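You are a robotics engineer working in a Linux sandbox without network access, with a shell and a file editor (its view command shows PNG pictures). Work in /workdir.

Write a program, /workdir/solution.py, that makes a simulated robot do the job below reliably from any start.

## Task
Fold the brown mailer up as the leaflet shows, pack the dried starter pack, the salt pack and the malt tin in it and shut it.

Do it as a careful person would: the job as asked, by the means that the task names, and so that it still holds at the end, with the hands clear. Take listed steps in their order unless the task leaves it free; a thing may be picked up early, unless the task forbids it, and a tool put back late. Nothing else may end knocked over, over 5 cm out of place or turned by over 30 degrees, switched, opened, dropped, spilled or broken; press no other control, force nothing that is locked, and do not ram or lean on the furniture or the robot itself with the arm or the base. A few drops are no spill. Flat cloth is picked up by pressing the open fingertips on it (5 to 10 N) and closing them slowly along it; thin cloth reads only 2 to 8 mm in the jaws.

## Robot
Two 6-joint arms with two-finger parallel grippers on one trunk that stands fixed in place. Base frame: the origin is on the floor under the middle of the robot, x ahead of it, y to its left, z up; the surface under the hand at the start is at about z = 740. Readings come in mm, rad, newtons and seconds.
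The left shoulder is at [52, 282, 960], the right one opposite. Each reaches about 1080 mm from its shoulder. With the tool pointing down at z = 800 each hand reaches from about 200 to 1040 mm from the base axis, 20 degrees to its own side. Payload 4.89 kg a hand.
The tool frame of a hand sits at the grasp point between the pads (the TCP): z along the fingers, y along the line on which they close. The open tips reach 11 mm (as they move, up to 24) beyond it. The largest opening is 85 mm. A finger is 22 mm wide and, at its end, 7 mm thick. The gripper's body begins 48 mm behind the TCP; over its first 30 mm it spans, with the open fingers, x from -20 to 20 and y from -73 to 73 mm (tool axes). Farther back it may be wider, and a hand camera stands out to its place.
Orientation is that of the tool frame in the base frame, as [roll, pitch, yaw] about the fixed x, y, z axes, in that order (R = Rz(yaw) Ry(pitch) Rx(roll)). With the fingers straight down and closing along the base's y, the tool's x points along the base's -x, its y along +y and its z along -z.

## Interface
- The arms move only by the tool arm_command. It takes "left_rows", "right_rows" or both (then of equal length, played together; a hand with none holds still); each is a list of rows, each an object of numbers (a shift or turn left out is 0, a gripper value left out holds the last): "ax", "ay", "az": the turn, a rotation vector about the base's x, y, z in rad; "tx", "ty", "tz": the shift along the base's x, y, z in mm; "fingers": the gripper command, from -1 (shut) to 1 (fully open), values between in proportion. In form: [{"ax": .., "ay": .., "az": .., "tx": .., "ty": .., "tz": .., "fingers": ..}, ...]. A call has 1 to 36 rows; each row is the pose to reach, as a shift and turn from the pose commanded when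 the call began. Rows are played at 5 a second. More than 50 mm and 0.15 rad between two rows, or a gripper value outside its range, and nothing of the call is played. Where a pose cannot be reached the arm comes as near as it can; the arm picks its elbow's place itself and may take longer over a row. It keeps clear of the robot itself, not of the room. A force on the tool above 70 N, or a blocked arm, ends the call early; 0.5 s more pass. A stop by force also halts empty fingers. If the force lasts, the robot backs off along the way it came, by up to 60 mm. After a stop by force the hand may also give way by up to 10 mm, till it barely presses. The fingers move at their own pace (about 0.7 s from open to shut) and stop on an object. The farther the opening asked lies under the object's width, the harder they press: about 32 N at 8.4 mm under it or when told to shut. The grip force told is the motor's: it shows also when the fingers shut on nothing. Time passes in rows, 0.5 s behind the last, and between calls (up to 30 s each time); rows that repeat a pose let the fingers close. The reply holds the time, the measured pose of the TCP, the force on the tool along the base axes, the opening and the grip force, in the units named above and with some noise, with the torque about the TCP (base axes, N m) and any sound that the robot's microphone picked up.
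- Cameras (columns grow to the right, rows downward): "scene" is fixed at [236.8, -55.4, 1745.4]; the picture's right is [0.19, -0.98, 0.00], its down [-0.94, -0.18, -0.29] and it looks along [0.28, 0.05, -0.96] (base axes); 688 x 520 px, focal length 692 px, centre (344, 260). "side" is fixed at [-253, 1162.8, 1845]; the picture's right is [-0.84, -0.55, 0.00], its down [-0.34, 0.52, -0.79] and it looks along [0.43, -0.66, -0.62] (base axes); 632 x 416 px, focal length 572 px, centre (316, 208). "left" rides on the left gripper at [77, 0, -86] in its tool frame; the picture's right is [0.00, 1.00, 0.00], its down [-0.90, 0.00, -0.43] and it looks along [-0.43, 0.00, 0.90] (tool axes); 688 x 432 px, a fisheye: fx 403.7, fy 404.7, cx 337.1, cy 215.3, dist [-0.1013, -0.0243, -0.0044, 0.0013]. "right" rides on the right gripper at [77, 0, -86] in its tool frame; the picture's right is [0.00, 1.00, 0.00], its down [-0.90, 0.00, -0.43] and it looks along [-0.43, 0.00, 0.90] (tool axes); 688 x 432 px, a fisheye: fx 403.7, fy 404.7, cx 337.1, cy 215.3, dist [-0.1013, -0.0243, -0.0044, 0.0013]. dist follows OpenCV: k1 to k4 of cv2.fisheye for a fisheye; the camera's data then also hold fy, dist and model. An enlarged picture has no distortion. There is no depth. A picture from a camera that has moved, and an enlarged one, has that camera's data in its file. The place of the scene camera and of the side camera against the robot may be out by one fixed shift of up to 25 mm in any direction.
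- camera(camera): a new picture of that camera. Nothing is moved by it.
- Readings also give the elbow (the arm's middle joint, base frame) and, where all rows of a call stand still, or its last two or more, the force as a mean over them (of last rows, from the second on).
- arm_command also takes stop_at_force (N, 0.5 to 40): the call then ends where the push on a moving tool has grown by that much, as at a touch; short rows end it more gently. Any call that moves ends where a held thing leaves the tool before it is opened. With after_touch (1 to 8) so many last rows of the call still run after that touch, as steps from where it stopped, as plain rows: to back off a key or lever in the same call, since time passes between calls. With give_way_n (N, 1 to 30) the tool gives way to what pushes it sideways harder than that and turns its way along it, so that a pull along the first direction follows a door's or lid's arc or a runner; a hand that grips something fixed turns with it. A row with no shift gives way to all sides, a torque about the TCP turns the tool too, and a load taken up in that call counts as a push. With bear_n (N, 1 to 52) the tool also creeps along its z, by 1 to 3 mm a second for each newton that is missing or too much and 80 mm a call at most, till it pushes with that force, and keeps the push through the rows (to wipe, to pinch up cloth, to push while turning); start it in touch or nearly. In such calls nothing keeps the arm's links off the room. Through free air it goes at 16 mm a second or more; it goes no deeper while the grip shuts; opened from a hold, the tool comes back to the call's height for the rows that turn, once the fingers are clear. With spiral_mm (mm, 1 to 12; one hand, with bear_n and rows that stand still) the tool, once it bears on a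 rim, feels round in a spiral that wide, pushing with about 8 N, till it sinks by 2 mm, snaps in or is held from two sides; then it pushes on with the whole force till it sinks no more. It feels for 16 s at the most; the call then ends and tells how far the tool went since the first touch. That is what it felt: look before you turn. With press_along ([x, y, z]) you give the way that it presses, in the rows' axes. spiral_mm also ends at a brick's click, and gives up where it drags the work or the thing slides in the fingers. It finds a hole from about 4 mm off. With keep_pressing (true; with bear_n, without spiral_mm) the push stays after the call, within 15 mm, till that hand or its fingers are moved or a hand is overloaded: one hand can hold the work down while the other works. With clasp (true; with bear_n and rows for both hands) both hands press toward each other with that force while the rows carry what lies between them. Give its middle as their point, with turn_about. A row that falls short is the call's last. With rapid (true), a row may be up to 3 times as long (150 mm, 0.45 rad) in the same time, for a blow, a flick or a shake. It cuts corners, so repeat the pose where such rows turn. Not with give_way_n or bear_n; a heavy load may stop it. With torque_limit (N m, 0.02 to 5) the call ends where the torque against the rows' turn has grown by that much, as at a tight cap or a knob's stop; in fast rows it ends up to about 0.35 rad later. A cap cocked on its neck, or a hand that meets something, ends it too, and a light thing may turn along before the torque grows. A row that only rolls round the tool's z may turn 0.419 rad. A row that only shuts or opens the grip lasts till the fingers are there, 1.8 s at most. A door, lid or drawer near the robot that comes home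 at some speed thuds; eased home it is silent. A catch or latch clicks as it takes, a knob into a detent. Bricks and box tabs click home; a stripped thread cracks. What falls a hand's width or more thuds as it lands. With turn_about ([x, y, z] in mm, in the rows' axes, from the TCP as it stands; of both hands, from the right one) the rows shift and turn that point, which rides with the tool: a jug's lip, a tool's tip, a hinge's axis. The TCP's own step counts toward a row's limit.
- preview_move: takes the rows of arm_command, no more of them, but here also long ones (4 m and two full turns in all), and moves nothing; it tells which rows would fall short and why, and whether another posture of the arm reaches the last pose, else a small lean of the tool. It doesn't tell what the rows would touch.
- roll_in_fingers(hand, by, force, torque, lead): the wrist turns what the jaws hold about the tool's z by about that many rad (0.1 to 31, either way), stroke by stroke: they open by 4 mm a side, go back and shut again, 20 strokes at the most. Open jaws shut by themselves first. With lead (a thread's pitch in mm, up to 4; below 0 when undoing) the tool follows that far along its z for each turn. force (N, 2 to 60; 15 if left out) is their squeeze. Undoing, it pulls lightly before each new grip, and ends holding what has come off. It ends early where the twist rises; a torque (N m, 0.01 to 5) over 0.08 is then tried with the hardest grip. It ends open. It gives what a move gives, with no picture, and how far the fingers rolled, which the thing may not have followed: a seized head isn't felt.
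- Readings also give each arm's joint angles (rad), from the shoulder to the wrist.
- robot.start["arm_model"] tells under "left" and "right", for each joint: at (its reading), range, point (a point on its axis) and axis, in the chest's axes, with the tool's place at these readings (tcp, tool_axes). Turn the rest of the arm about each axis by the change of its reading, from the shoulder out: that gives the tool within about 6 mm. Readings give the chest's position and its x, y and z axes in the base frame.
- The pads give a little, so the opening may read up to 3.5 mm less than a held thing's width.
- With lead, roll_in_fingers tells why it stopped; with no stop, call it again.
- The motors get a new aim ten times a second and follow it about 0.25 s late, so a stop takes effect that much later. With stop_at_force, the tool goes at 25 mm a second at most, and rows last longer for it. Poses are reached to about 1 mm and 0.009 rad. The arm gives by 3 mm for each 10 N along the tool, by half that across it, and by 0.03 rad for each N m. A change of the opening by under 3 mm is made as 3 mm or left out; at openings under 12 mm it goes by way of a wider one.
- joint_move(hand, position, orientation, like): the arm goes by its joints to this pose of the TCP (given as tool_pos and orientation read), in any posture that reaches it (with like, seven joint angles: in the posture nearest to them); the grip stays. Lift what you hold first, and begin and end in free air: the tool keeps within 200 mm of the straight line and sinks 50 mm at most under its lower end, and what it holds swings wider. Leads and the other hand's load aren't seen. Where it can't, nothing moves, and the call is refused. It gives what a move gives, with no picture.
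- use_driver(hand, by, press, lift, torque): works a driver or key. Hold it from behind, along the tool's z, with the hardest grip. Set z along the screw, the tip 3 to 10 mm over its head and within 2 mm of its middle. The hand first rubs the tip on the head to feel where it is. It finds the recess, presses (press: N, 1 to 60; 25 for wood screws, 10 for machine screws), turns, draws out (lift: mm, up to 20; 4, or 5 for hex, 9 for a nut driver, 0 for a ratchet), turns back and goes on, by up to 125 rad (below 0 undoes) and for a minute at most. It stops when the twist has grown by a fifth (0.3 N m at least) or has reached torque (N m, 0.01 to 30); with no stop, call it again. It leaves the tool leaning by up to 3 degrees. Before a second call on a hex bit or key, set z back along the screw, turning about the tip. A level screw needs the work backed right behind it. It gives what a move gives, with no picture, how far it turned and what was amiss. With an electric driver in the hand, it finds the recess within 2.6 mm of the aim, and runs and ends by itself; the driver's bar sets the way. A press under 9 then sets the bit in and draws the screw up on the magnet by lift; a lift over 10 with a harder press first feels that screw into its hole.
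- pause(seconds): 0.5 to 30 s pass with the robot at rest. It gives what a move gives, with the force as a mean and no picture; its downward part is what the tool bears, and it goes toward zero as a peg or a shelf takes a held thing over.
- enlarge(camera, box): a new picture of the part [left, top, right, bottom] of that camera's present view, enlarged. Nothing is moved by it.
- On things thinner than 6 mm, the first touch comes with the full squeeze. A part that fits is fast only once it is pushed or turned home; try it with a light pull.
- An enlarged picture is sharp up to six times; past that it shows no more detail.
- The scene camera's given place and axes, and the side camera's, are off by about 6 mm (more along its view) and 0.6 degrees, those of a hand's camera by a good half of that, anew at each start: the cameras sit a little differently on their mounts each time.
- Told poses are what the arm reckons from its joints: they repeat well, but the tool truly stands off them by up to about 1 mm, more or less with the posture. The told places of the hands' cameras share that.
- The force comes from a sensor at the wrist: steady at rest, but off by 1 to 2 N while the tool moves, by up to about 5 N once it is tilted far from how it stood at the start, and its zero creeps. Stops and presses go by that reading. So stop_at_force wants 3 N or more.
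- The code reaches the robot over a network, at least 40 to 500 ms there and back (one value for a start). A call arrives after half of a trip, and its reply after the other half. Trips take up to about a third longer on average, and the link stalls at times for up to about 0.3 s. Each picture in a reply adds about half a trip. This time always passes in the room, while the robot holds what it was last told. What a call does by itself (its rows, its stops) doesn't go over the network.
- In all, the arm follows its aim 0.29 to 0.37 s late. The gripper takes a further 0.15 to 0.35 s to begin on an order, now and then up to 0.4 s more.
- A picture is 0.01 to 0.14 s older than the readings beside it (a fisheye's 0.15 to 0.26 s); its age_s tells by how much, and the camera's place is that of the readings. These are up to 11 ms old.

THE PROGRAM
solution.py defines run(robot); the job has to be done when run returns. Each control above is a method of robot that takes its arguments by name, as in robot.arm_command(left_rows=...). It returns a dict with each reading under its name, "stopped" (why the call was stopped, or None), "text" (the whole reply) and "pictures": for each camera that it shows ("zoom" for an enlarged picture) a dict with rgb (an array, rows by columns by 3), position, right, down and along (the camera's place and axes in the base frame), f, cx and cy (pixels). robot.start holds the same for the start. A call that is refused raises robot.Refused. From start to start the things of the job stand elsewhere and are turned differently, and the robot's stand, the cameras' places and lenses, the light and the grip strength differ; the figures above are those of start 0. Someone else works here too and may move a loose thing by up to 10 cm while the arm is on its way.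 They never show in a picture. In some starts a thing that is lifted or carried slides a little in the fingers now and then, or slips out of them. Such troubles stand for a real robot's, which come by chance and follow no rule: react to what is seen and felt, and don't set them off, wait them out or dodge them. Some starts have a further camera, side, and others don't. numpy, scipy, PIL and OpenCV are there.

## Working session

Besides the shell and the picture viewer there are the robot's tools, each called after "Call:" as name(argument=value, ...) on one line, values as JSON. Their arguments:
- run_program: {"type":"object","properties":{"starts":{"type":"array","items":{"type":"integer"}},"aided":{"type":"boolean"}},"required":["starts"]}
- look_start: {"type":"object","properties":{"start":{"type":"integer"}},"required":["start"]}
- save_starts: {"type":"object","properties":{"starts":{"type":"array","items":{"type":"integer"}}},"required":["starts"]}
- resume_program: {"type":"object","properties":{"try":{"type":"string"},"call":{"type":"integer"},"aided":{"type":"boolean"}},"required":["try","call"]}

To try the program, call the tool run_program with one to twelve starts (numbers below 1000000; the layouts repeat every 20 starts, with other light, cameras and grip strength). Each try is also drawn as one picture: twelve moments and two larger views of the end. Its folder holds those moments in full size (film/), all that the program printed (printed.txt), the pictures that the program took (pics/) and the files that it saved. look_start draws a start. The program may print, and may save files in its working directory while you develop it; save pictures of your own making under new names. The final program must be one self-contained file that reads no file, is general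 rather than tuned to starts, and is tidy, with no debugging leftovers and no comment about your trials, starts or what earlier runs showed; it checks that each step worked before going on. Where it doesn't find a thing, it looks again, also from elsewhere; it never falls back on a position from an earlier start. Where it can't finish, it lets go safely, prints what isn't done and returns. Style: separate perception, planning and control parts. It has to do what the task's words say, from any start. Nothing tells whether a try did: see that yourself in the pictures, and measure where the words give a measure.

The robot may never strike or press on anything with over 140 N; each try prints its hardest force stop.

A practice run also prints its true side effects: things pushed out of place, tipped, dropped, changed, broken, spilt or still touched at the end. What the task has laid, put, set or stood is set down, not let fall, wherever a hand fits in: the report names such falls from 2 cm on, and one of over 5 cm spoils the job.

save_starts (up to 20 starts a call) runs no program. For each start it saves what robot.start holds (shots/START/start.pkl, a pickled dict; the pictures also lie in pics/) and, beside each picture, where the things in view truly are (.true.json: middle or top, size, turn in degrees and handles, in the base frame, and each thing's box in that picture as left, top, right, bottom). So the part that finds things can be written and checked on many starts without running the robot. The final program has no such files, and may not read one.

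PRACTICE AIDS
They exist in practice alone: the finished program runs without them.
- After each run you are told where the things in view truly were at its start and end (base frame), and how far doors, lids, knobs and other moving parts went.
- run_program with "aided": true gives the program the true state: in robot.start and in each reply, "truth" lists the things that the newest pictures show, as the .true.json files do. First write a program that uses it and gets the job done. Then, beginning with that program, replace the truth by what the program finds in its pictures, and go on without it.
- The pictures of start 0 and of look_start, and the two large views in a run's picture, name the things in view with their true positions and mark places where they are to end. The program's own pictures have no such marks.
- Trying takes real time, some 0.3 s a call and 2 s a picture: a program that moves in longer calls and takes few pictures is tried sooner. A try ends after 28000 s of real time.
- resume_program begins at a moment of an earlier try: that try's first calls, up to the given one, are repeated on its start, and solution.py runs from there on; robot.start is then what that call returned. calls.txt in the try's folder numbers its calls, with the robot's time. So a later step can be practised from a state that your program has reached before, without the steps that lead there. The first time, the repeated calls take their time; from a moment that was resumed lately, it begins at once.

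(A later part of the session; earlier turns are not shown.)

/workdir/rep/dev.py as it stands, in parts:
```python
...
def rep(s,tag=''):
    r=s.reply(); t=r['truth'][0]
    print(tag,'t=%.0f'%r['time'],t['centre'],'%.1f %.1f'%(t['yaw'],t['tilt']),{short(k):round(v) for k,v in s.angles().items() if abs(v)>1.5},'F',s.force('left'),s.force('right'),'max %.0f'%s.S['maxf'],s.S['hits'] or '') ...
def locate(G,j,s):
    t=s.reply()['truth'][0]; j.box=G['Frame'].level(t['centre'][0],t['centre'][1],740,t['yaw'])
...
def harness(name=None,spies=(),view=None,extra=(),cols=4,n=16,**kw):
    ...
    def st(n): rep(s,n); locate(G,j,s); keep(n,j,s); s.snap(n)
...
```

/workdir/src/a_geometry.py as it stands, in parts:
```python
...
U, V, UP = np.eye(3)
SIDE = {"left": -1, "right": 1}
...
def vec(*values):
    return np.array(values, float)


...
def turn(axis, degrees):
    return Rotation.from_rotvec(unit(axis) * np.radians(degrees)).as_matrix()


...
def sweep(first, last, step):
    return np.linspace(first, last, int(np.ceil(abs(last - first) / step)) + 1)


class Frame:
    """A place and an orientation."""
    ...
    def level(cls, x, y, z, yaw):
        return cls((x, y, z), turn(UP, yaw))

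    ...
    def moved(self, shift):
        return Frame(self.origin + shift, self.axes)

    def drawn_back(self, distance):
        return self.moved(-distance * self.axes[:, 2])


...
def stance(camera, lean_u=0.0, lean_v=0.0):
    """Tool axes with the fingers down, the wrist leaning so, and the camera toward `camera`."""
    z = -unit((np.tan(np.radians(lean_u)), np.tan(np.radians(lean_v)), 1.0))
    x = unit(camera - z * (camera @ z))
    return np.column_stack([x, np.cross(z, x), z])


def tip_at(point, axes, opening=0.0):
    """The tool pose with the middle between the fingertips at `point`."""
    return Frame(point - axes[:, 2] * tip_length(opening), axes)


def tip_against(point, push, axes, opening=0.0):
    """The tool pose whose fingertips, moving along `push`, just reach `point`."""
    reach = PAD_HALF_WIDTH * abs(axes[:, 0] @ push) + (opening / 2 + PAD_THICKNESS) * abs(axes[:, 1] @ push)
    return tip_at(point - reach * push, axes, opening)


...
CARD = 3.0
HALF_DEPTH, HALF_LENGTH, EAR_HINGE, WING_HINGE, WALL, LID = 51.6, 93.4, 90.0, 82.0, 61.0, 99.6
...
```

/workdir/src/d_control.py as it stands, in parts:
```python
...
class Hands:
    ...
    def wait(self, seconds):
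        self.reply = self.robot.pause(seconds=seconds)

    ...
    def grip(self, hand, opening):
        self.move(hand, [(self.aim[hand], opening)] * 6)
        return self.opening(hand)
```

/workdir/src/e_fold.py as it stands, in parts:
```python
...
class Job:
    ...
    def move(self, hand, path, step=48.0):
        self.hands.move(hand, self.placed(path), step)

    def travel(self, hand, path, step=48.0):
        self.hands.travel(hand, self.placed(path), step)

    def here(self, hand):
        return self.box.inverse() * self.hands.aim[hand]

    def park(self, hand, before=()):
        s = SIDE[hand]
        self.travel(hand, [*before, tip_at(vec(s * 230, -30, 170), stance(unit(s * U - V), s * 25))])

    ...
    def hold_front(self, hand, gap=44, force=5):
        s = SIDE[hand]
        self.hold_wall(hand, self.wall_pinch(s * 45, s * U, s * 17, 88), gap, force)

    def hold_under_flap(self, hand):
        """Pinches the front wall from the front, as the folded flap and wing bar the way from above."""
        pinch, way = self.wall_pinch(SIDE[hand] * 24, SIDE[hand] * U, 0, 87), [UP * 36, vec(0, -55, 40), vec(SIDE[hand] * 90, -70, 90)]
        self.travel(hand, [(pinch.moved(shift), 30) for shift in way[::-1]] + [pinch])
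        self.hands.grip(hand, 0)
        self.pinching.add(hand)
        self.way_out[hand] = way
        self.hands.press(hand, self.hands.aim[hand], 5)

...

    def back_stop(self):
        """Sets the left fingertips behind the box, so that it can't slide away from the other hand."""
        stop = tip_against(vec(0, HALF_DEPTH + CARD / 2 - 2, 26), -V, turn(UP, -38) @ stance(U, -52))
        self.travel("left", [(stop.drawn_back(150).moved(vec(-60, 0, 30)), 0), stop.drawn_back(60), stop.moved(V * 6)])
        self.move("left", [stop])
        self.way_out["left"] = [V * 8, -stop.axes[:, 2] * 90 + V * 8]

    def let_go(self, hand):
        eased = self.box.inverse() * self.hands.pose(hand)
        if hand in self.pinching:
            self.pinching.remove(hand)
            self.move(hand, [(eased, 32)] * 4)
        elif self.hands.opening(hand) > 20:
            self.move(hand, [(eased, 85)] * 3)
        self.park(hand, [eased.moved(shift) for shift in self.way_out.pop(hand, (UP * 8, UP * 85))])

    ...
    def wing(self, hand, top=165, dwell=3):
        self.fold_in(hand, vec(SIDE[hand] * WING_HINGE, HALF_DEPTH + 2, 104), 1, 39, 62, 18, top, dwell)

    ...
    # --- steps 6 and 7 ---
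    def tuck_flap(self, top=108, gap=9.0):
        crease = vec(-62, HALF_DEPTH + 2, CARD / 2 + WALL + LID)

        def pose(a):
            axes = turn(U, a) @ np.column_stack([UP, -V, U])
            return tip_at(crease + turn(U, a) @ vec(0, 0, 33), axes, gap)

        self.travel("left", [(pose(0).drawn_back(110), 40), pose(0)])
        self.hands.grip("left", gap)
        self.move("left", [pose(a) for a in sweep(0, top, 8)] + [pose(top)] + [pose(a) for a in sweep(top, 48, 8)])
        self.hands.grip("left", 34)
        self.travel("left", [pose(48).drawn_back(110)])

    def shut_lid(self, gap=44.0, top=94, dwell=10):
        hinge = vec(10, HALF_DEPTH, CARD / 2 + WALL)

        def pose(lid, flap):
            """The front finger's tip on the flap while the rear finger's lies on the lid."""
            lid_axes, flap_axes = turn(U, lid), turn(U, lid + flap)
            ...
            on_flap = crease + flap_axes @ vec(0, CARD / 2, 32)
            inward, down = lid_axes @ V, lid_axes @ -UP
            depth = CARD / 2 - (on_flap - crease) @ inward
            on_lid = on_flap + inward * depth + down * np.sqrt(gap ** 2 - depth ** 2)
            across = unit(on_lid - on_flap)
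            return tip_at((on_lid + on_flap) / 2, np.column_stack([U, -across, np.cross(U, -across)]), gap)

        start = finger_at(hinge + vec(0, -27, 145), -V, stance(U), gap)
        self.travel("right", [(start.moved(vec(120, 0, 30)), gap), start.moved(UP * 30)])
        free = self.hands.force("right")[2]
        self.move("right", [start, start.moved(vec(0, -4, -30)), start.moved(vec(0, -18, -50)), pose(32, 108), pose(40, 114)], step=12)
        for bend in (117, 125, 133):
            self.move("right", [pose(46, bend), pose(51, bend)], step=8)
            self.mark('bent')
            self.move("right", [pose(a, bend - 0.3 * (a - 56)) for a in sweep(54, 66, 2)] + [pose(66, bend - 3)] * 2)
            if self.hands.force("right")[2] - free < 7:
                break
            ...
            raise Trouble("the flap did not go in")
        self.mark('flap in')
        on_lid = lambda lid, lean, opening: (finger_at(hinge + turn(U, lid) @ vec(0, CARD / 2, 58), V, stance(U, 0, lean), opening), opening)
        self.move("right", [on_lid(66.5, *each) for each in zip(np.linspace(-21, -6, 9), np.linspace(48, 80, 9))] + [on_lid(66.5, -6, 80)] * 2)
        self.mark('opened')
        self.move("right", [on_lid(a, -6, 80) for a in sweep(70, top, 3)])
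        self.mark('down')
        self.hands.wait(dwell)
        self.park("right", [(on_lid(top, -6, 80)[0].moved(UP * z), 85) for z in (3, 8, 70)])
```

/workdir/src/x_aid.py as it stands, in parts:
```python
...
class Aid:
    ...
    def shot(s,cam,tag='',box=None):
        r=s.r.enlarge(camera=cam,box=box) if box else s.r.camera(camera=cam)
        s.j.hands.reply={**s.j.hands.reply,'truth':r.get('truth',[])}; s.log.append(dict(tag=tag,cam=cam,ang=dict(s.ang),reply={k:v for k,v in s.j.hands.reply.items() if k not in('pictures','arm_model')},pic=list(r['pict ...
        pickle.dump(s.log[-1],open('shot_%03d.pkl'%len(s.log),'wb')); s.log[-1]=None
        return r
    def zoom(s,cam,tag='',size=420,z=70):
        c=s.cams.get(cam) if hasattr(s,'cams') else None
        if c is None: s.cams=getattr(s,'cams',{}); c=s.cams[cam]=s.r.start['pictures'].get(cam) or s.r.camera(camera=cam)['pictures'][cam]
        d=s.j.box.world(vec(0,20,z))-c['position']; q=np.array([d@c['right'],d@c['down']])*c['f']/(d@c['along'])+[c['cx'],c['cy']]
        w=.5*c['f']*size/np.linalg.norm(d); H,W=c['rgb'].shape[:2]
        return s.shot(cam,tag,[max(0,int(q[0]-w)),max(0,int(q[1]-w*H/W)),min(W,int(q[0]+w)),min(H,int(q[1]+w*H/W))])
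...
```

```bash
cd /workdir && for f in exp/e4.py exp/e7.py exp/e8.py rep/dev.py rep/dry.py rep/vis.py rep/clear.py /tmp/p4.py /tmp/t3.py /tmp/t7.py /tmp/t8.py /tmp/lay.py; do echo "#### $f"; cat $f; done
```

```text
#### exp/e4.py
def trial(robot,j,a,v):
    a.shot('scene'); a.locate(); a.rep('start')
    ft,fd,bt,bd,et,ed=[(142,20,145,20,160,3),(134,29,145,5,150,12)][v%2]
    a.spy('hold_front','heel','scoop','hold_side')
    j.park('right'); j.hold_down('left',vec(0,20,3),stance(V-1.3*U,-24,20),0,42)
    j.prise_front_wall('right',28,stance(-V,0,3)); a.step('prised'); assert a.ang['fw']>30; j.let_go('left')
    j.slide('right',U,Frame.level(405,280,740,-90)); a.step('slid')
    j.fold_front_wall(ft,fd); a.step('front')
    j.back_wall(bt,bd); a.step('back')
    j.ear('left',1,et,ed); a.rep('ear'); j.ear('left',-1,et,ed); j.park('left'); a.step('lears')
    j.hold_side('left'); j.let_go('right')
    j.ear('right',1,et,ed); a.rep('ear'); j.ear('right',-1,et,ed); j.park('right'); a.step('ears')
    j.hold_front('right'); j.let_go('left'); j.raise_side('left'); a.step('lside')
    j.let_go('right'); j.hold_front('left'); j.raise_side('right'); a.step('rside')
    j.roll('right'); a.step('rroll')
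    j.let_go('left'); j.roll('left'); a.step('lroll')
    j.let_go('left'); j.let_go('right'); a.step('walls'); a.zoom('scene','walls',300)
#### exp/e7.py
def trial(robot,j,a,v):
    a.shot('left'); a.locate(); a.rep('start'); j.pinching={'left'}
    j.let_go('left'); j.hold_back('left'); a.shot('right')
    j.roll('right'); j.seat('right'); a.rep('seated')
    j.let_go('left'); a.step('swap'); j.roll('left'); j.seat('left'); a.rep('seated')
    j.let_go('left'); j.let_go('right'); a.step('walls'); a.zoom('scene','walls',300)
    def item(n):
        a.shot('scene',n); t=a.truth()[n]
        return Frame.level(*t['centre'][:2],740,-90 if 'tin' in n else -90+wrap(t['yaw']+180,180))
    def show():
        print([(n[:5],j.box.local(t['centre']),round(wrap(t['yaw']-j.box.yaw,180))) for n,t in a.truth().items() if n[-4:] in('pack',' tin')])
    f=j.put
    def put(*x): print('  held',j.hands.opening('right'),j.hands.reply['right_gripper_force']); a.shot('right','held'); f(*x); a.shot('right','put'); show()
    j.put=put
    j.pack(item('malt tin'),46,20,0,10,22,21,32); j.pack(item('dried starter pack'),45,7,0,10,-22,-3,-27); j.pack(item('salt pack'),40,6,-11,8,6,1,0,2)
    j.park('right'); a.zoom('scene','packed',300); show(); a.step('packed')
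    j.hold_front('right'); j.tuck_flap(); a.step('flap'); j.wing('left'); j.park('left'); a.step('lwing')
    j.let_go('right'); j.hold_under_flap('left'); j.wing('right'); j.park('right'); j.let_go('left'); a.step('wings'); a.zoom('scene','wings',300)
    j.back_stop(); a.step('stop'); j.shut_lid(); j.let_go('left'); a.step('shut'); j.hands.wait(20); a.zoom('scene','shut',300); a.rep('end')
#### exp/e8.py
def trial(robot,j,a,v):
    a.shot('left'); a.locate(); a.rep('start')
    def step(t): a.zoom('scene',t,420); a.shot('left',t); a.shot('right',t); a.rep(t); a.locate()
    step('packed')
    j.hold_front('right'); j.tuck_flap(); j.wing('left',165,2); j.park('left'); step('lwing')
    j.let_go('right'); j.hold_under_flap('left'); j.wing('right',160,3); j.park('right'); j.let_go('left'); step('wings')
    j.back_stop(); a.step('stop'); a.shot('right'); j.shut_lid(); j.let_go('left'); step('shut'); j.hands.wait(25); a.zoom('scene','shut',300); a.rep('end')
#### rep/dev.py
import sys,pickle,time; sys.path.insert(0,'/workdir/rep'); sys.path.insert(0,'/workdir')
from sim import *
np.set_printoptions(precision=1,suppress=True,linewidth=200)
def program(*extra):
    G={}
    for p in ['a_geometry','b_vision','c_arms','d_control','e_fold',*extra]: exec(compile(open(f'/workdir/src/{p}.py').read(),p,'exec'),G)
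    return G
def short(n): return ''.join(w[0] for w in n.split()) if n!='lid' else n
def rep(s,tag=''):
    r=s.reply(); t=r['truth'][0]
    print(tag,'t=%.0f'%r['time'],t['centre'],'%.1f %.1f'%(t['yaw'],t['tilt']),{short(k):round(v) for k,v in s.angles().items() if abs(v)>1.5},'F',s.force('left'),s.force('right'),'max %.0f'%s.S['maxf'],s.S['hits'] or ''); s.S['hits']={}; s.S['maxf']=0
def locate(G,j,s):
    t=s.reply()['truth'][0]; j.box=G['Frame'].level(t['centre'][0],t['centre'][1],740,t['yaw'])
def keep(n,j,s): pickle.dump((s.save(n),{h:(a.origin,a.axes) for h,a in j.hands.aim.items()},set(j.pinching)),open(f'/tmp/st_{n}.pkl','wb'))
def begin(G,n=None,**kw):
    s=Sim(**kw); 
    if n: x=pickle.load(open(f'/tmp/st_{n}.pkl','rb')); s.load(x[0])
    j=G['Job'](s); locate(G,j,s)
    if n: j.hands.aim={h:G['Frame'](*a) for h,a in x[1].items()}; j.pinching=x[2]
    return s,j

def harness(name=None,spies=(),view=None,extra=(),cols=4,n=16,**kw):
    import atexit,__main__
    G=program(*extra); s,j=begin(G,name,**kw); s.view=view or [((-550,-450,380),(0,20,70),dict(fov=46,W=340,Hh=260))]
    def st(n): rep(s,n); locate(G,j,s); keep(n,j,s); s.snap(n)
    def spy(name):
        f=getattr(j,name)
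        def g(*a,**k):
            r=f(*a,**k); rep(s,'  '+name); s.snap(name); return r
        setattr(j,name,g)
    for x in spies: spy(x)
    atexit.register(lambda:s.frames and s.sheet('/workdir/view/a.png',cols,n))
    vars(__main__).update({k:v for k,v in G.items() if not k.startswith('__')}); vars(__main__).update(s=s,j=j,st=st,G=G)
#### rep/dry.py
"""Runs solution.py on the stand-in: dry.py [state]"""
from dev import *
import runpy,os,atexit
os.makedirs('/tmp/dry',exist_ok=True); os.chdir('/tmp/dry')
s=Sim(mailer=(438,126,-105),items=((510,-119,171),(635,-127,94),(382,-257,127)),leaflet=(849,69,3))
if len(sys.argv)>1: s.load(pickle.load(open(f'/tmp/st_{sys.argv[1]}.pkl','rb'))[0])
atexit.register(lambda:print('HITS',s.S['hits'],'calls',s.S['ncall']))
runpy.run_path('/workdir/solution.py')['run'](s)
#### rep/vis.py
"""Offline helpers for the vision tests."""
import sys,pickle,time,json,glob,numpy as np,cv2
np.set_printoptions(precision=1,suppress=True,linewidth=200)
for p in ['a_geometry','b_vision']: exec(compile(open(f'/workdir/src/{p}.py').read(),p,'exec'),globals())
def truth(n):
    T={}
    for f in glob.glob(f'/workdir/shots/{n}/pics/*.true.json'):
        t=json.load(open(f)); T.update({x['name']:x for x in (t if isinstance(t,list) else t['things'])})
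    return T
def draw(view,outlines,scale=1.0,ev=None):
    im=view.picture['rgb'][:,:,::-1].copy()
    if ev: e=view.evidence(ev); im=(im*.45+np.dstack([np.maximum(-e,0),0*e,np.maximum(e,0)])*140).astype(np.uint8)
    im=cv2.resize(im,None,fx=scale,fy=scale,interpolation=cv2.INTER_CUBIC if scale>1 else cv2.INTER_AREA)
    for o in outlines: cv2.polylines(im,[np.round((np.clip(view.project(o),-3e3,3e3)*scale+(scale-1)/2)*16).astype(np.int32)],True,(0,255,0),1,cv2.LINE_AA,4)
    return im
def sheet(ims,cols,fn='/workdir/view/a.png'):
    H=max(i.shape[0] for i in ims); W=max(i.shape[1] for i in ims); ims=[np.pad(i,((0,H-i.shape[0]),(0,W-i.shape[1]),(0,0))) for i in ims]; ims+=[ims[0]*0]*(-len(ims)%cols)
    cv2.imwrite(fn,np.vstack([np.hstack(ims[i:i+cols]) for i in range(0,len(ims),cols)]))
#### rep/clear.py
"""Kinematic clearance of hand poses against mailer states (mailer frame)."""
from dev import *
G=program(); Frame=G['Frame']; stance=G['stance']; vec=G['vec']; U,V,UP=np.eye(3)
s=Sim(mailer=(0,0,0),items=((2000,0,0),(2100,0,0),(2200,0,0)),leaflet=(3000,0,0)); m,d=s.m,s.d
HG={h:[i for i,n in enumerate(s.gname) if n.startswith(h+' ') and len(n.split())==2] for h in H}
PG={p[0]:m.geom(p[0]).id for p in PAN}
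def set_hand(h,pose,w=0):
    I=s.ids[h]; qt=np.zeros(4); mujoco.mju_mat2Quat(qt,pose.axes.ravel()); d.qpos[I['car']:I['car']+7]=np.r_[(pose.origin+[0,0,740])*K,qt]
    y=w/2; d.joint(h+'fp').qpos=d.joint(h+'fm').qpos=y*K
    al=np.arcsin((y-5.5)/57.5); zt=-77.5+57.5*np.cos(al)+44.5; de=np.radians(40.06)-al
    A=np.array([13.2,-77.5]);B=np.array([y+7.7,zt-44.5]);C=np.array([30.6,-83.5]);D=C+[31.5*np.cos(de)+6.1*np.sin(de),31.5*np.sin(de)-6.1*np.cos(de)];F=np.array([y+25.7,zt-51])
    for sg,fb,gs in zip((1,-1),I['fb'],I['g']):
        m.body_pos[fb,2]=zt*K
        for g,(P,Q2) in zip(gs,((A,B),(C,D),(D,F))):
            c=(P+Q2)/2; an=-np.arctan2(sg*(Q2-P)[0],(Q2-P)[1]); m.geom_pos[g]=[0,sg*c[0]*K,c[1]*K]; m.geom_quat[g]=[np.cos(an/2),np.sin(an/2),0,0]
def set_box(**a):
    d.joint('base').qpos[:]=[0,0,.7415,1,0,0,0]
    for n in s.cn: d.joint(n).qpos=np.radians(a.get(short(n),a.get(short(n)[1:] if len(short(n))==3 and n!='lid' else '',0)))
from scipy.spatial import ConvexHull, cKDTree
def verts(g):
    ty=m.geom_type[g]; z=m.geom_size[g]
    if ty==7: i=m.geom_dataid[g]; return m.mesh_vert[m.mesh_vertadr[i]:m.mesh_vertadr[i]+m.mesh_vertnum[i]].astype(float)
    if ty==6: return np.array([[a,b,c] for a in(-1,1) for b in(-1,1) for c in(-1,1)])*z
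    return np.array([[z[0]*np.cos(a),z[0]*np.sin(a),c*z[1]] for a in np.arange(12)*np.pi/6 for c in(-1,1)])
HULL={};CLOUD={}
def prep(g):
    if g in HULL: return
    h=ConvexHull(verts(g)); HULL[g]=np.unique(np.round(h.equations,6),axis=0); P=[]
    for t in h.simplices:
        a,b,c=h.points[t]; n=int(max(np.linalg.norm(a-b),np.linalg.norm(a-c),np.linalg.norm(b-c))/.005)+1
        P+=[a+(b-a)*i/n+(c-a)*k/n for i in range(n+1) for k in range(n+1-i)]
    P=np.array(P); CLOUD[g]=P[np.unique(np.round(P/.003),axis=0,return_index=True)[1]]
def cloud(A):
    for g in A: prep(g)
    return np.vstack([CLOUD[g]@d.geom_xmat[g].reshape(3,3).T+d.geom_xpos[g] for g in A]),np.concatenate([[g]*len(CLOUD[g]) for g in A])
def dist(A,B):
    mujoco.mj_kinematics(m,d); P,own=cloud(A); best=(99,'','')
    for b in B:
        prep(b); L=(P-d.geom_xpos[b]); near=np.einsum('ij,ij->i',L,L)<(m.geom_rbound[b]+.05)**2
        if not near.any(): continue
        L=L[near]@d.geom_xmat[b].reshape(3,3); e=(L@HULL[b][:,:3].T+HULL[b][:,3]).max(1); i=e.argmin()
        best=min(best,(round(float(e[i])/K,1),s.gname[own[near][i]],s.gname[b]))
    return best
#### /tmp/p4.py
from vis import *
ims=[]
for n in range(20):
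    S=pickle.load(open(f'/workdir/shots/{n}/start.pkl','rb')); T=truth(n); t0=time.time(); k=Tracker(); v=View('scene',S['pictures']['scene'],k.error('scene'))
    f0=Frame.level(470,200,TABLE,0); yaws=np.arange(0,360,4.)
    f,sc=best_match(v.search('mailer',mailer_faces(np.zeros(16))[::2],f0,(300,450),yaws,4),f0,yaws,4); t1=time.time()
    k.put(f,20); L=k.update([v]); m=T['brown mailer']; d=k.frame.origin-m['centre']
    s='%2d sc%.2f L%4.0f d%s yaw %.1f t%.1f %.1f'%(n,sc,L,d[:2],wrap(k.frame.yaw-m['yaw']),t1-t0,time.time()-t1); O=k.outlines()[1::2]
    for name in THINGS:
        f0=Frame.level(470,0,TABLE,0); yaws=np.arange(0,180,6.) if THINGS[name][1] else [0]; top=[thing_outline(name,17)]
        S2=v.search(name,top,f0,(300,450),yaws,2); f,sc=best_match(S2,f0,yaws,2); t=T[name]; O.append(f.world(top[0]))
        _,i,j=np.unravel_index(S2.argmax(),S2.shape); S2[:,max(0,i-20):i+20,j-20:j+20]=0
        s+=' | %.2f/%.2f %s %3.0f'%(sc,S2.max(),(f.origin-t['centre']-d)[:2].round(),wrap(f.yaw+90-t['yaw'],180) if THINGS[name][1] else 0)
    print(s); ims.append(draw(v,O,.5,'mailer' if n%2 else 'dried starter pack'))
sheet(ims[:16],4)
#### /tmp/t3.py
from dev import *
harness(None,mailer=(438,126,-105),items=((510,-119,171),(635,-127,94),(382,-257,127)),leaflet=(849,69,3))
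j.park('right'); j.hold_down('left',vec(0,20,3),stance(V-1.3*U,-24,20),0,42)
j.prise_front_wall('right',28,stance(-V,0,3)); st('prised'); j.let_go('left')
j.slide('right',U,Frame.level(405,280,740,-90)); st('slid')
j.fold_front_wall(); st('front'); j.back_wall(); st('back')
j.ear('left',1); j.ear('left',-1); j.park('left'); st('lears')
j.hold_side('left'); j.let_go('right')
j.ear('right',1); j.ear('right',-1); j.park('right'); st('ears')
j.hold_front('right'); j.let_go('left'); j.raise_side('left'); st('lside')
j.let_go('right'); j.hold_front('left'); j.raise_side('right'); st('rside')
#### /tmp/t7.py
from dev import *
harness('packed',spies=('tuck_flap','wing','shut_lid'),mailer=(438,126,-105),items=((510,-119,171),(635,-127,94),(382,-257,127)),leaflet=(849,69,3),view=[((-450,-550,380),(0,20,100),dict(fov=40,W=340,Hh=280))])
j.hold_front('right'); j.tuck_flap(); st('flap'); j.wing('left'); j.park('left'); st('lwing')
j.let_go('right'); j.hold_under_flap('left');  j.wing('right'); j.park('right'); j.let_go('left'); st('wings')
#### /tmp/t8.py
from dev import *
harness('wings',spies=('back_stop','shut_lid'),mailer=(438,126,-105),items=((510,-119,171),(635,-127,94),(382,-257,127)),leaflet=(849,69,3),view=[((700,-60,120),(0,0,110),dict(fov=26,W=300,Hh=280))])
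j.back_stop(); s.film=.6; s.trace=(.8,'right',['back wall','lid','tuck flap','front wall','left lid wing','right lid wing'])
j.shut_lid(); s.trace=None; s.film=None; j.let_go('left'); st('shut')
#### /tmp/lay.py
import json,glob,numpy as np
for n in range(20):
    T={}
    for f in glob.glob(f'/workdir/shots/{n}/pics/*.true.json'):
        for t in json.load(open(f))['things']:
            k=t['name']
            if k=='leaflet': k='leaf%d'%(t['centre'][1]>-250)
            T[k]=t
    g=lambda k:('%4d %4d %4d'%(*T[k]['centre'][:2],T[k]['yaw']) if k in T else ' '*14)
    oth=[(t['centre'][1],t['centre'][0],k) for k,t in T.items() if 'centre' in t and not k.startswith(('brown','leaf','dried','salt','malt'))]
    print('%2d'%n,'|'.join(g(k) for k in('brown mailer','dried starter pack','salt pack','malt tin','leaf1')),[(k[:6],int(x),int(y)) for y,x,k in sorted(oth)[-2:]])
```

```bash
cd /workdir && cat runs/016_start15/printed.txt | cut -c1-170 | head -60; cat runs/022_start15/printed.txt | cut -c1-200; head -3 runs/022_start15/calls.txt; wc -l runs/022_start15/calls.txt
```

```text
start t0 438 126 -105.1  
    adv 9.0 missing 15.7
    adv 13.0 missing 6.8
    adv 15.3 missing 3.2
    adv 16.3 missing 2.0
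    adv 17.0 missing 1.6
  lifted t28 441 125 -104.9  fw=15 L[-4.2  2.4 37.6] w0.0
  top t32 441 125 -104.9  fw=114 L[-4.1  2.8 37.6] w0.0 R[-1.8 -4.5  1.4] w0.0
prised t35 441 125 -104.9  fw=58 L[-4.5  2.6 37. ] w0.0
slid t53 417 279 -89.8  
  hold_front t64 420 279 -89.7  fw=86 R[ 3.2 -1.2 16.9] w3.1
  wait t88 413 279 -89.1  fw=142 rfe=-12 lfe=-12 R[ 1.3 -0.  11. ] w2.8
front t91 414 279 -89.1  fw=89 rfe=-1 lfe=-1 R[ 1.9 -4.5 15.8] w3.1
  heel t93 418 273 -89.7 z785 tilt14 fw=72 row=2 rwt=3 riw=2 R[-1.4 -1.   0.1] w2.8
  scoop t99 418 274 -89.5 z784 tilt14 fw=70 R[-1.8 -0.9  1.1] w2.8
  hold_side t126 418 278 -91.2  riw=0 rwt=0 row=0 bw=38 L[-0.4  2.2  0.2] w0.0 R[ 4.4 -2.9 22.5] w73.6
  wait t150 417 278 -91.1  rbe=-4 tf=2 lid=12 fw=85 L[-0.4  2.1  1.6] w0.0 R[ 4.  -2.9 23. ] w72.8
back t157 417 278 -91.2  rbe=-1 bw=80 R[ 2.  -2.5 23. ] w72.5
  wait t168 417 278 -91.2  lbe=152 bw=73 R[ 1.7 -2.9 22.8] w72.8
ear t171 417 278 -91.2  lbe=88 R[ 2.2 -2.3 22.8] w72.8
  wait t180 418 278 -91.2  lfe=153 fw=78 L[-0.3  2.   0.8] w0.0 R[ 1.6 -2.3 22.7] w72.8
lears t186 418 278 -91.2   R[ 0.7 -1.9 22.4] w72.5
  hold_side t191 418 278 -91.2  lfe=88 L[ 2.1 -1.4 21. ] w72.0 R[ 0.6 -1.9 22.1] w72.5
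  wait t206 418 278 -91.2  rbe=152 L[ 2.4 -1.6 20.6] w72.0 R[-1.1 -1.5  2.2] w0.0
ear t209 418 278 -91.2  rbe=88 L[-1.5 -2.1 19.6] w72.5 R[-1.7 -1.2  1.2] w0.0
  wait t219 419 278 -90.9  rfe=154 L[-0.7 -1.4 20. ] w72.5 R[-0.7 -1.1  1.6] w0.0
ears t224 419 278 -91.1   L[-0.5 -1.3 19.3] w72.5
  hold_front t234 419 278 -91.2  rfe=89 fw=88 L[-1.  -1.5 19.2] w72.5 R[ 3.7 -0.8  5.4] w2.8
  heel t240 419 278 -90.7 z764 tilt12 fw=84 row=8 rwt=2 lid=1 R[-1.7 -1.2  1.2] w2.8
  scoop t245 419 277 -90.9 z764 tilt12  R[-1.4 -1.5  0.9] w2.8
lside t255 419 280 -90.8  fw=88 row=1 R[ 1.8 -1.4  8. ] w2.8
  hold_front t272 419 281 -91.2  low=45 L[ 0.7 -0.1  2.5] w2.8
  heel t273 419 282 -91.2 z763 tilt12 fw=82 L[ 0.5 -0.4 -0.6] w2.8
  scoop t278 419 283 -91.1 z763 tilt12  L[-0.6 -0.6 -0.4] w2.8 R[-1.1 -2.   1.4] w0.0
rside t289 420 280 -90.8  fw=88 L[ 0.3 -1.2  6.3] w2.8
rroll t305 420 280 -91.0  riw=123 row=90 rwt=56 rbe=90 L[0.5 0.1 6.6] w2.8 R[-0.4 -1.1  2.1] w9.2
lroll t325 420 280 -90.7  liw=122 low=90 lwt=58 lfe=90 lbe=90 L[-2.3 -0.1  0.7] w9.2 R[ 1.4 -0.8  2.3] w9.2
walls t335 288 89 -27.1 z791 tilt74 fw=79 row=52 rwt=31 riw=73 rbe=86 bw=75 lfe=88 lid=-1 liw=67
start t289 420 280 -90.8  lfe=88 fw=88 low=44 lbe=87 bw=72 rfe=89 L[-0.5 -0.9  6.6] w2.8
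  rolled t319 419 281 -90.9  rwt=98 row=90 riw=53 rbe=90 rlw=-2 lid=4 fw=86 bw=90 L[-1.5  0.8  7.7] w2.8 R[-1.7  0.2  2. ] w52.9
  squeezed t329 420 282 -91.3  rwt=70 riw=110 L[-3.  -0.4  7.4] w3.1 R[ 2.6 -0.3  0.1] w9.5
    > t331.3 heard: click
  pushed t331 420 282 -91.1  rwt=92 riw=89 fw=88 L[-3.7 -0.4  6.2] w3.1 R[ 6.2 -5.5 36.6] w9.5
  loose t336 420 281 -91.1  riw=91 rwt=89 L[-1.1 -0.5  8. ] w2.8 R[-0.4 -0.3 -0.3] w25.5
seated t339 420 280 -91.1   L[-0.6 -0.2  7.6] w2.8 R[-1.6  0.3 -0.5] w9.5
swap t344 419 280 -90.9 z744 tilt0 lid=1 R[-1.2 -0.5 -0.6] w9.5
  rolled t357 420 280 -90.9 z743 tilt0 lwt=99 low=90 liw=52 lfe=90 lbe=90 L[ 2.8 -0.4  1.6] w52.4 R[-2.8 -1.  -1.2] w9.5
  squeezed t360 420 280 -90.9 z742 tilt1 lwt=70 liw=110 L[ 0.8 -1.3  9. ] w9.2 R[-0.1 -0.4 -1.7] w9.5
    > t362.7 heard: click
  pushed t363 420 280 -90.9 z742 tilt1 liw=86 lwt=94 L[ 0.8 -6.1 38.4] w9.5 R[-1.7  0.5 -1.6] w9.5
  loose t368 419 280 -90.9 z743 tilt0 lwt=92 L[-1.1 -0.1 -0.2] w25.5 R[-0.7 -0.5 -0.2] w9.5
seated t370 420 280 -90.9 z743 tilt0 liw=88 L[-0.8  0.1 -0.7] w9.5 R[ 0.2 -0.8 -0.1] w9.5
walls t380 420 280 -90.9  rwt=87
  held 45.9 18.9
[('dried', array([397.5,  96.8,   8. ]), 82), ('salt ', array([403.4, 221.9,   8. ]), 5), ('malt ', array([22.7, 19.6, 11. ]), 42)]
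  held 44.5 18.6
    > t425.4 stopped in row 9 (right hand): the held thing left the tool; the commanded pose is now the measured one
[('dried', array([243. ,   2.2,   8. ]), 89), ('salt ', array([403.4, 221.9,   8. ]), 5), ('malt ', array([51.7, 19.1, 11. ]), 42)]
  held 40.0 19.3
[('dried', array([243. ,   2.2,   8. ]), 89), ('salt ', array([ 7. , -0.7, 11. ]), 90), ('malt ', array([51.7, 19.1, 11. ]), 42)]
[('dried', array([243. ,   2.2,   8. ]), 89), ('salt ', array([ 7. , -0.7, 11. ]), 90), ('malt ', array([51.7, 19.1, 11. ]), 42)]
packed t474 420 280 -90.9  
flap t502 418 280 -91.2 z742 tilt1  R[ 0.1 -0.3  6. ] w2.8
  wait t515 419 279 -91.7  llw=164 lid=-3 R[-1.   1.1  4. ] w3.1
lwing t520 419 280 -91.1  lid=-1 R[-0.7 -0.3  6.2] w2.8
  wait t547 419 280 -91.0  rlw=166 lid=-3 lwt=90 L[-0.1 -0.2  5.8] w3.1 R[-2.5 -2.9  1.6] w0.0
wings t558 419 280 -91.2  llw=97 rlw=98
stop t565 419 280 -90.8  lid=-1 L[-0.8  1.7  1.1] w0.0
  flap in t574 423 279 -90.9  tf=106 lid=57 fw=90 R[ 1.6  2.3 11.6] w47.6
  opened t578 420 279 -90.8  tf=59 lid=62 R[-1.4  0.8  2.2] w80.4
  down t580 420 279 -90.8  tf=49 lid=86 rlw=96 R[1.1 1.5 9.6] w81.5
  wait t591 420 279 -90.8   L[-1.4  1.5  0.6] w0.0 R[0.5 0.9 9.2] w81.5
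shut t599 421 279 -90.9   R[-1.6 -1.3  0.6] w85.1
  wait t620 421 279 -90.9   L[-0.1  0.2 -2.4] w0.0 R[-1.6 -1.2  0.9] w85.1
end t620 421 279 -90.9   L[-0.1  0.2 -2.4] w0.0 R[-1.6 -1.2  0.9] w85.1
1 0.2 s camera
2 3.1 s arm_command
3 8.3 s arm_command
231 runs/022_start15/calls.txt
```

View /workdir/start0/pics/000_side.png

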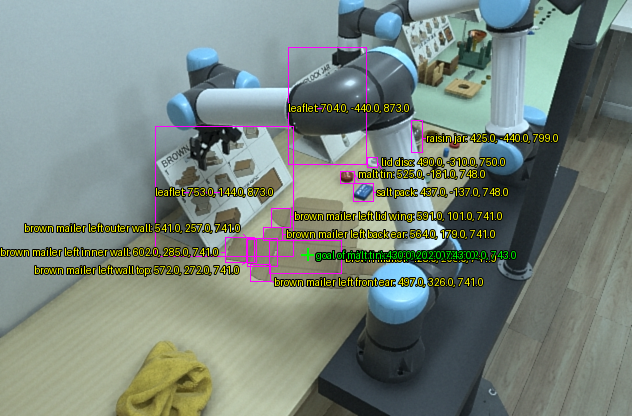

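```bash
cd /workdir && cp -r src src_ctx4 && python3 - <<'E'
import re
p='src/e_fold.py'; s=open(p).read()
a=s.index('    def back_stop(self):'); b=s.index('    def let_go(self, hand):')
s=s[:a]+'''    def back_stop(self):
        """Sets the left fingertips behind the box, so that it can't slide away from the other hand."""
        stop = tip_against(vec(0, HALF_DEPTH + CARD / 2, 26), -V, stance(-V, 0, 66))
        self.travel("left", [(stop.drawn_back(150).moved(vec(-40, 0, 30)), 0), stop.drawn_back(60), stop.moved(V * 6)])
        self.move("left", [stop.moved(-V)])
        self.way_out["left"] = [V * 8, -stop.axes[:, 2] * 120 + V * 8]

'''+s[b:]
s=s.replace('''    def tuck_flap(self, top=108, gap=9.0):
        crease = vec(-62, HALF_DEPTH + 2, CARD / 2 + WALL + LID)

        def pose(a):
            axes = turn(U, a) @ np.column_stack([UP, -V, U])
            return tip_at(crease + turn(U, a) @ vec(0, 0, 33), axes, gap)

        self.travel("left", [(pose(0).drawn_back(110), 40), pose(0)])
        self.hands.grip("left", gap)
        self.move("left", [pose(a) for a in sweep(0, top, 8)] + [pose(top)] + [pose(a) for a in sweep(top, 48, 8)])
        self.hands.grip("left", 34)
        self.travel("left", [pose(48).drawn_back(110)])
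''','''    def tuck_flap(self, top=108, gap=9.0):
        crease = vec(62, HALF_DEPTH + 2, CARD / 2 + WALL + LID)

        def pose(a):
            axes = turn(U, a) @ np.column_stack([UP, V, -U])
            return tip_at(crease + turn(U, a) @ vec(0, 0, 33), axes, gap)

        self.travel("right", [(pose(0).drawn_back(110), 40), pose(0)])
        self.hands.grip("right", gap)
        self.move("right", [pose(a) for a in sweep(0, top, 8)] + [pose(top)] + [pose(a) for a in sweep(top, 48, 8)])
        self.hands.grip("right", 34)
        self.travel("right", [pose(48).drawn_back(110)])

    def carry(self, hand, goal):
        pinch = self.here(hand)
        self.hands.move(hand, [self.box * pinch.moved(UP * 2), goal * pinch.moved(UP * 2), goal * pinch], step=25)
        self.box = goal
''')
s=s.replace('''        self.travel("right", [(start.moved(vec(120, 0, 30)), gap), start.moved(UP * 30)])''','''        self.travel("right", [(start.moved(vec(0, -150, 30)), gap), start.moved(UP * 30)])''')
s=s.replace('''self.park("right", [(on_lid(top, -6, 80)[0].moved(UP * z), 85) for z in (3, 8, 70)])''','''self.travel("right", [(on_lid(top, -6, 80)[0].moved(shift), 85) for shift in (UP * 3, UP * 8, UP * 70, vec(0, -200, 120))])''')
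s=s.replace('''    def let_go(self, hand):''','''    def let_go(self, hand, park=True):''').replace('''        self.park(hand, [eased.moved(shift) for shift in self.way_out.pop(hand, (UP * 8, UP * 85))])''','''        (self.park if park else self.travel)(hand, [eased.moved(shift) for shift in self.way_out.pop(hand, (UP * 8, UP * 85))])''')
s=s.replace('''[UP * 36, vec(0, -55, 40), vec(SIDE[hand] * 90, -70, 90)]''','''[UP * 36, vec(0, -55, 40), vec(SIDE[hand] * 40, -100, 90)]''')
open(p,'w').write(s)
E
cat > /tmp/t7.py <<'E'
from dev import *
harness('packed',spies=('tuck_flap','wing','shut_lid','carry','hold_under_flap'),mailer=(438,126,-105),items=((510,-119,171),(635,-127,94),(382,-257,127)),leaflet=(849,69,3),view=[((-450,-550,380),(0,20,100),dict(fov=44,W=340,Hh=280))])
j.hold_front('left'); j.carry('left',Frame.level(470,60,740,-90)); j.tuck_flap(); st('flap'); j.wing('right',163,3); j.park('right'); st('rwing')
j.let_go('left'); j.hold_under_flap('right');  j.wing('left',163,3); j.park('left'); j.travel('left',[j.here('left').moved(vec(-120,0,60))]); st('wings')
j.carry('right',Frame.level(470,60,740,0)); j.back_stop(); st('stop'); j.let_go('right',False); st('free')
j.shut_lid(); j.let_go('left',False); st('shut')
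E
./r /tmp/t7.py; grep -n "" runs/022_start15/calls.txt | sed -n '135,160p'
```

```text
  carry t=381 [470.   60.7 741.5] -89.9 0.0 {'fw': 88, 'bw': 87, 'lid': 6, 'lbe': 89, 'lfe': 89, 'low': 89, 'lwt': 90, 'liw': 90, 'rbe': 89, 'rfe': 89, 'row': 89, 'rwt': 87, 'riw': 92} F [-0.6  2.6  4.3] [-0.  0.  0.] max 5 
  tuck_flap t=397 [470.2  60.3 741.5] -89.9 0.0 {'fw': 88, 'bw': 87, 'lid': 6, 'tf': 51, 'lbe': 89, 'lfe': 89, 'low': 89, 'lwt': 90, 'liw': 89, 'rbe': 89, 'rfe': 89, 'row': 89, 'rwt': 87, 'riw': 92} F [0.2 0.1 0.7] [ 0. -0.  0.] max 10 {('right spr', 'right lid wing'): 390.7}
flap t=397 [470.2  60.3 741.5] -89.9 0.0 {'fw': 88, 'bw': 87, 'lid': 6, 'tf': 51, 'lbe': 89, 'lfe': 89, 'low': 89, 'lwt': 90, 'liw': 89, 'rbe': 89, 'rfe': 89, 'row': 89, 'rwt': 87, 'riw': 92} F [0.2 0.1 0.7] [ 0. -0.  0.] max 0 
  wing t=408 [470.3  61.3 741.5] -89.8 0.0 {'fw': 88, 'bw': 86, 'lid': 6, 'tf': 51, 'lbe': 89, 'lfe': 89, 'low': 89, 'lwt': 89, 'liw': 90, 'rbe': 89, 'rfe': 89, 'rlw': 83, 'row': 89, 'rwt': 87, 'riw': 92} F [ 0.3  0.4 -0.3] [0. 0. 0.] max 8 
rwing t=410 [470.2  61.3 741.5] -89.8 0.0 {'fw': 88, 'bw': 86, 'lid': 6, 'tf': 51, 'lbe': 89, 'lfe': 89, 'low': 89, 'lwt': 90, 'liw': 90, 'rbe': 89, 'rfe': 89, 'rlw': 83, 'row': 89, 'rwt': 88, 'riw': 92} F [ 0.2  0.3 -0.4] [ 0. -0.  0.] max 1 
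  hold_under_flap t=420 [470.2  61.3 741.5] -89.8 0.0 {'fw': 87, 'bw': 87, 'lid': 6, 'tf': 51, 'lbe': 89, 'lfe': 89, 'low': 89, 'lwt': 90, 'liw': 90, 'rbe': 89, 'rfe': 89, 'rlw': 83, 'row': 89, 'rwt': 88, 'riw': 92} F [ 0. -0. -0.] [-0.4 -0.1  4.7] max 5 
  wing t=431 [470.5  60.2 741.5] -90.2 0.0 {'fw': 87, 'bw': 86, 'lid': 6, 'tf': 51, 'lbe': 89, 'lfe': 89, 'llw': 83, 'low': 89, 'lwt': 89, 'liw': 90, 'rbe': 89, 'rfe': 89, 'rlw': 83, 'row': 89, 'rwt': 87, 'riw': 92} F [-0.  0.  0.] [ 0.4 -0.5  1.1] max 8 {('right palm', 'tuck flap'): 423.7}
wings t=435 [470.5  60.2 741.5] -90.1 0.0 {'fw': 87, 'bw': 86, 'lid': 6, 'tf': 51, 'lbe': 89, 'lfe': 89, 'llw': 83, 'low': 89, 'lwt': 90, 'liw': 90, 'rbe': 89, 'rfe': 89, 'rlw': 83, 'row': 89, 'rwt': 88, 'riw': 92} F [-0. -0. -0.] [ 0.3 -0.3  0.7] max 1 
  carry t=438 [470.   60.1 741.5] -0.1 0.0 {'fw': 87, 'bw': 87, 'lid': 6, 'tf': 51, 'lbe': 89, 'lfe': 89, 'llw': 83, 'low': 89, 'lwt': 90, 'liw': 90, 'rbe': 89, 'rfe': 89, 'rlw': 83, 'row': 89, 'rwt': 88, 'riw': 92} F [ 0. -0.  0.] [0.1 0.3 1. ] max 1 
stop t=444 [469.9  59.2 741.5] 0.2 0.0 {'fw': 87, 'bw': 89, 'lid': 6, 'tf': 51, 'lbe': 89, 'lfe': 89, 'llw': 83, 'low': 89, 'lwt': 90, 'liw': 89, 'rbe': 89, 'rfe': 89, 'rlw': 83, 'row': 89, 'rwt': 88, 'riw': 92} F [-0.6  2.5  0.2] [ 0.6 -1.8  0.5] max 3 
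free t=447 [470.   58.8 741.5] 0.1 0.0 {'fw': 87, 'bw': 89, 'lid': 6, 'tf': 51, 'lbe': 89, 'lfe': 89, 'llw': 83, 'low': 89, 'lwt': 90, 'liw': 89, 'rbe': 89, 'rfe': 89, 'rlw': 83, 'row': 89, 'rwt': 88, 'riw': 92} F [-0.   0.7  0.1] [ 0. -0.  0.] max 3 
135:135 376.9 s arm_command
136:136 379.9 s arm_command
137:137 380.3 s enlarge
138:138 381.0 s enlarge
139:139 381.6 s camera
140:140 384.6 s arm_command
141:141 386.0 s arm_command
142:142 388.9 s arm_command
143:143 390.2 s arm_command
144:144 390.7 s camera
145:145 395.7 s arm_command
146:146 397.1 s arm_command
147:147 398.7 s arm_command
148:148 401.3 s arm_command
149:149 402.7 s arm_command
150:150 403.1 s camera
151:151 406.9 s arm_command
152:152 409.6 s arm_command
153:153 411.1 s arm_command
154:154 413.6 s arm_command
155:155 413.9 s camera
156:156 416.5 s arm_command
157:157 418.0 s arm_command
158:158 420.8 s arm_command
159:159 422.2 s arm_command
160:160 422.6 s cameraTraceback (most recent call last):
  File "/tmp/t7.py", line 6, in <module>
    j.shut_lid(); j.let_go('left',False); st('shut')
    ~~~~~~~~~~^^
  File "/workdir/rep/dev.py", line 29, in g
    r=f(*a,**k); rep(s,'  '+name); s.snap(name); return r
  File "e_fold", line 342, in shut_lid
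  File "e_fold", line 34, in move
  File "d_control", line 75, in move
Trouble: the right hand was stopped: force
```

View /workdir/view/a.png

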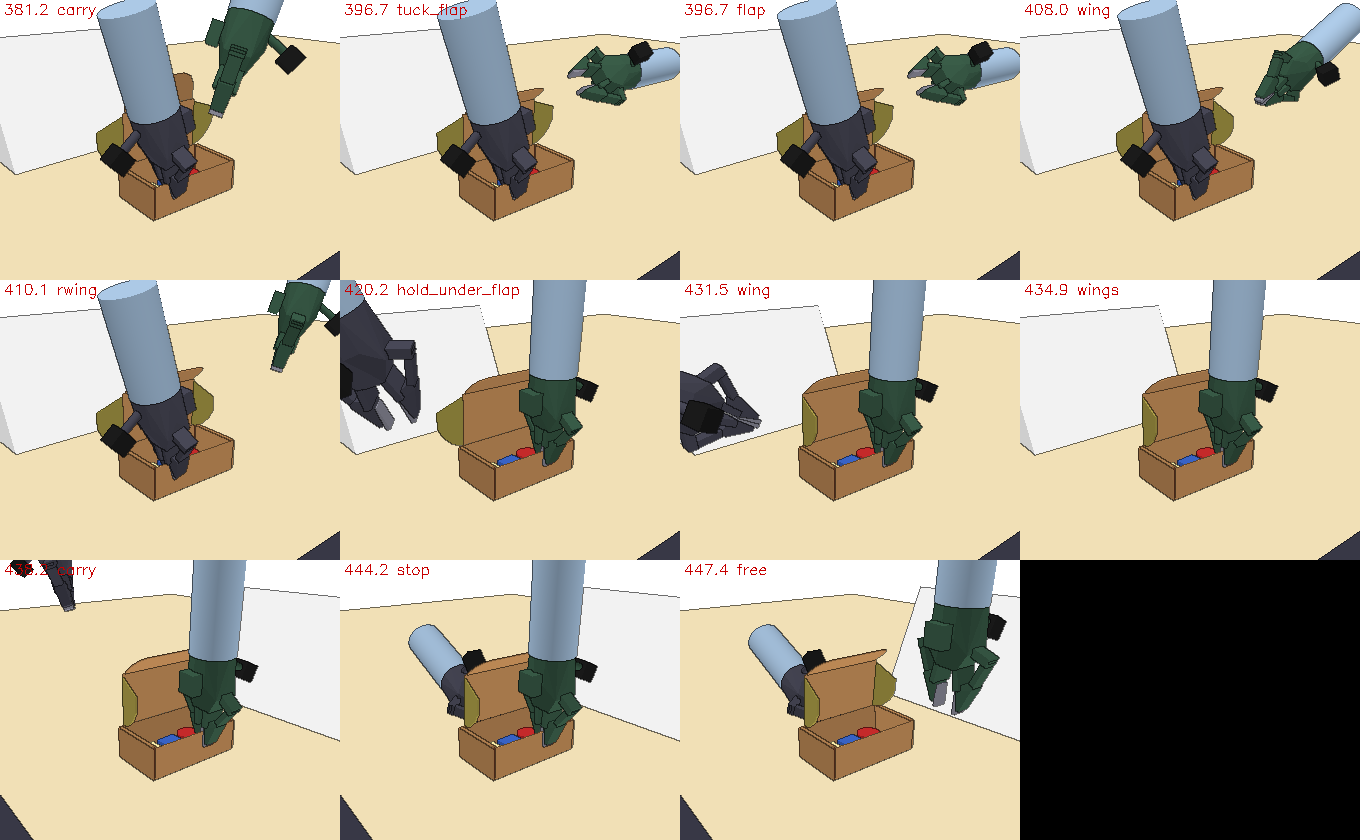

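```bash
cd /workdir && sed -i 's/163,3/174,5/g' /tmp/t7.py && ./r /tmp/t7.py | tail -3 | cut -c1-330
cat > exp/e9.py <<'E'
def trial(robot,j,a,v):
    a.shot('left'); a.locate(); a.rep('start')
    def step(t): a.zoom('scene',t,420); a.shot('left',t); a.shot('right',t); a.rep(t); a.locate()
    step('walls')
    j.hold_front('left'); j.carry('left',Frame.level(470,200,740,-90)); a.shot('right'); a.locate(); j.tuck_flap(); j.wing('right',166,3); j.park('right'); step('rwing')
    j.let_go('left'); j.hold_under_flap('right');  j.wing('left',166,3); j.park('left'); j.travel('left',[j.here('left').moved(vec(-120,0,60))]); step('wings')
    j.carry('right',Frame.level(470,200,740,0)); j.back_stop(); a.rep('stop'); j.let_go('right',False); step('free')
    j.shut_lid(); j.let_go('left',False); step('shut'); j.hands.wait(25); a.zoom('scene','shut',300); a.rep('end')
E
./mk exp/e9.py; ./r rep/dry.py walls | tail -12 | cut -c1-200
```

```text
free t=452 [470.   58.8 741.5] 0.1 0.0 {'fw': 87, 'bw': 89, 'lid': 6, 'tf': 51, 'lbe': 89, 'lfe': 89, 'llw': 89, 'low': 89, 'lwt': 90, 'liw': 89, 'rbe': 89, 'rfe': 89, 'rlw': 89, 'row': 89, 'rwt': 88, 'riw': 92} F [-0.   0.7  0.1] [-0.  0. -0.] max 3 
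  shut_lid t=480 [470.   59.1 741.5] 0.2 0.0 {'fw': 87, 'bw': 90, 'lid': 89, 'tf': 90, 'lbe': 89, 'lfe': 89, 'llw': 89, 'low': 89, 'lwt': 90, 'liw': 90, 'rbe': 89, 'rfe': 89, 'rlw': 89, 'row': 89, 'rwt': 88, 'riw': 92} F [-0.  0. -0.] [ 0. -0.  0.] max 5 
shut t=481 [470.   59.1 741.5] 0.2 0.0 {'fw': 87, 'bw': 91, 'lid': 89, 'tf': 90, 'lbe': 89, 'lfe': 89, 'llw': 89, 'low': 89, 'lwt': 90, 'liw': 90, 'rbe': 89, 'rfe': 89, 'rlw': 89, 'row': 89, 'rwt': 88, 'riw': 92} F [0. 0. 0.] [ 0. -0.  0.] max 0 
start t303 424 276 -90.7  fw=87 bw=87 lid=6 lbe=89 lfe=89 low=89 lwt=90 liw=89 rbe=89 rfe=89 row=89 rwt=87 riw=92
walls t303 424 276 -90.7  
  wait t335 471 201 -89.0 z743 tilt1 lid=0 tf=50 liw=91 rlw=152 L[-2.   1.   1.3] w2.6 R[ 2.  -1.4  0.1] w-0.0
rwing t340 470 201 -90.0  lid=6 rlw=84 L[-0.  0. -0.] w2.6
  wait t359 471 199 -91.0  lid=0 llw=152 L[-1.7 -1.5  0.5] w-0.0 R[1.8 1.3 1.5] w2.6
wings t365 470 200 -90.1  lid=6 llw=84 R[0.1 0.3 1. ] w2.6
stop t374 470 199 0.1  bw=89 liw=89 L[-0.4  2.4  0.3] w-0.0 R[ 0.4 -2.1  0.5] w2.6
free t377 470 198 0.1  
  bent t384 470 194 0.0  fw=89 bw=91 lid=27 tf=118 lwt=99 liw=81 rwt=99 riw=81 R[ 0.  28.  55.6] w48.0
TROUBLE the right hand was stopped: force
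trouble t385 470 185 0.1  lid=24 tf=127 lwt=94 liw=85 rwt=93 riw=86 R[-0.2  4.1  8. ] w45.2
HITS {('right', 'IK', (np.int64(0), np.int64(60), np.int64(120), np.int64(240), np.int64(0), np.int64(180))): 313.6, ('right', 'IK', (np.int64(0), np.int64(60), np.int64(90), np.int64(240), np.int64(0
```

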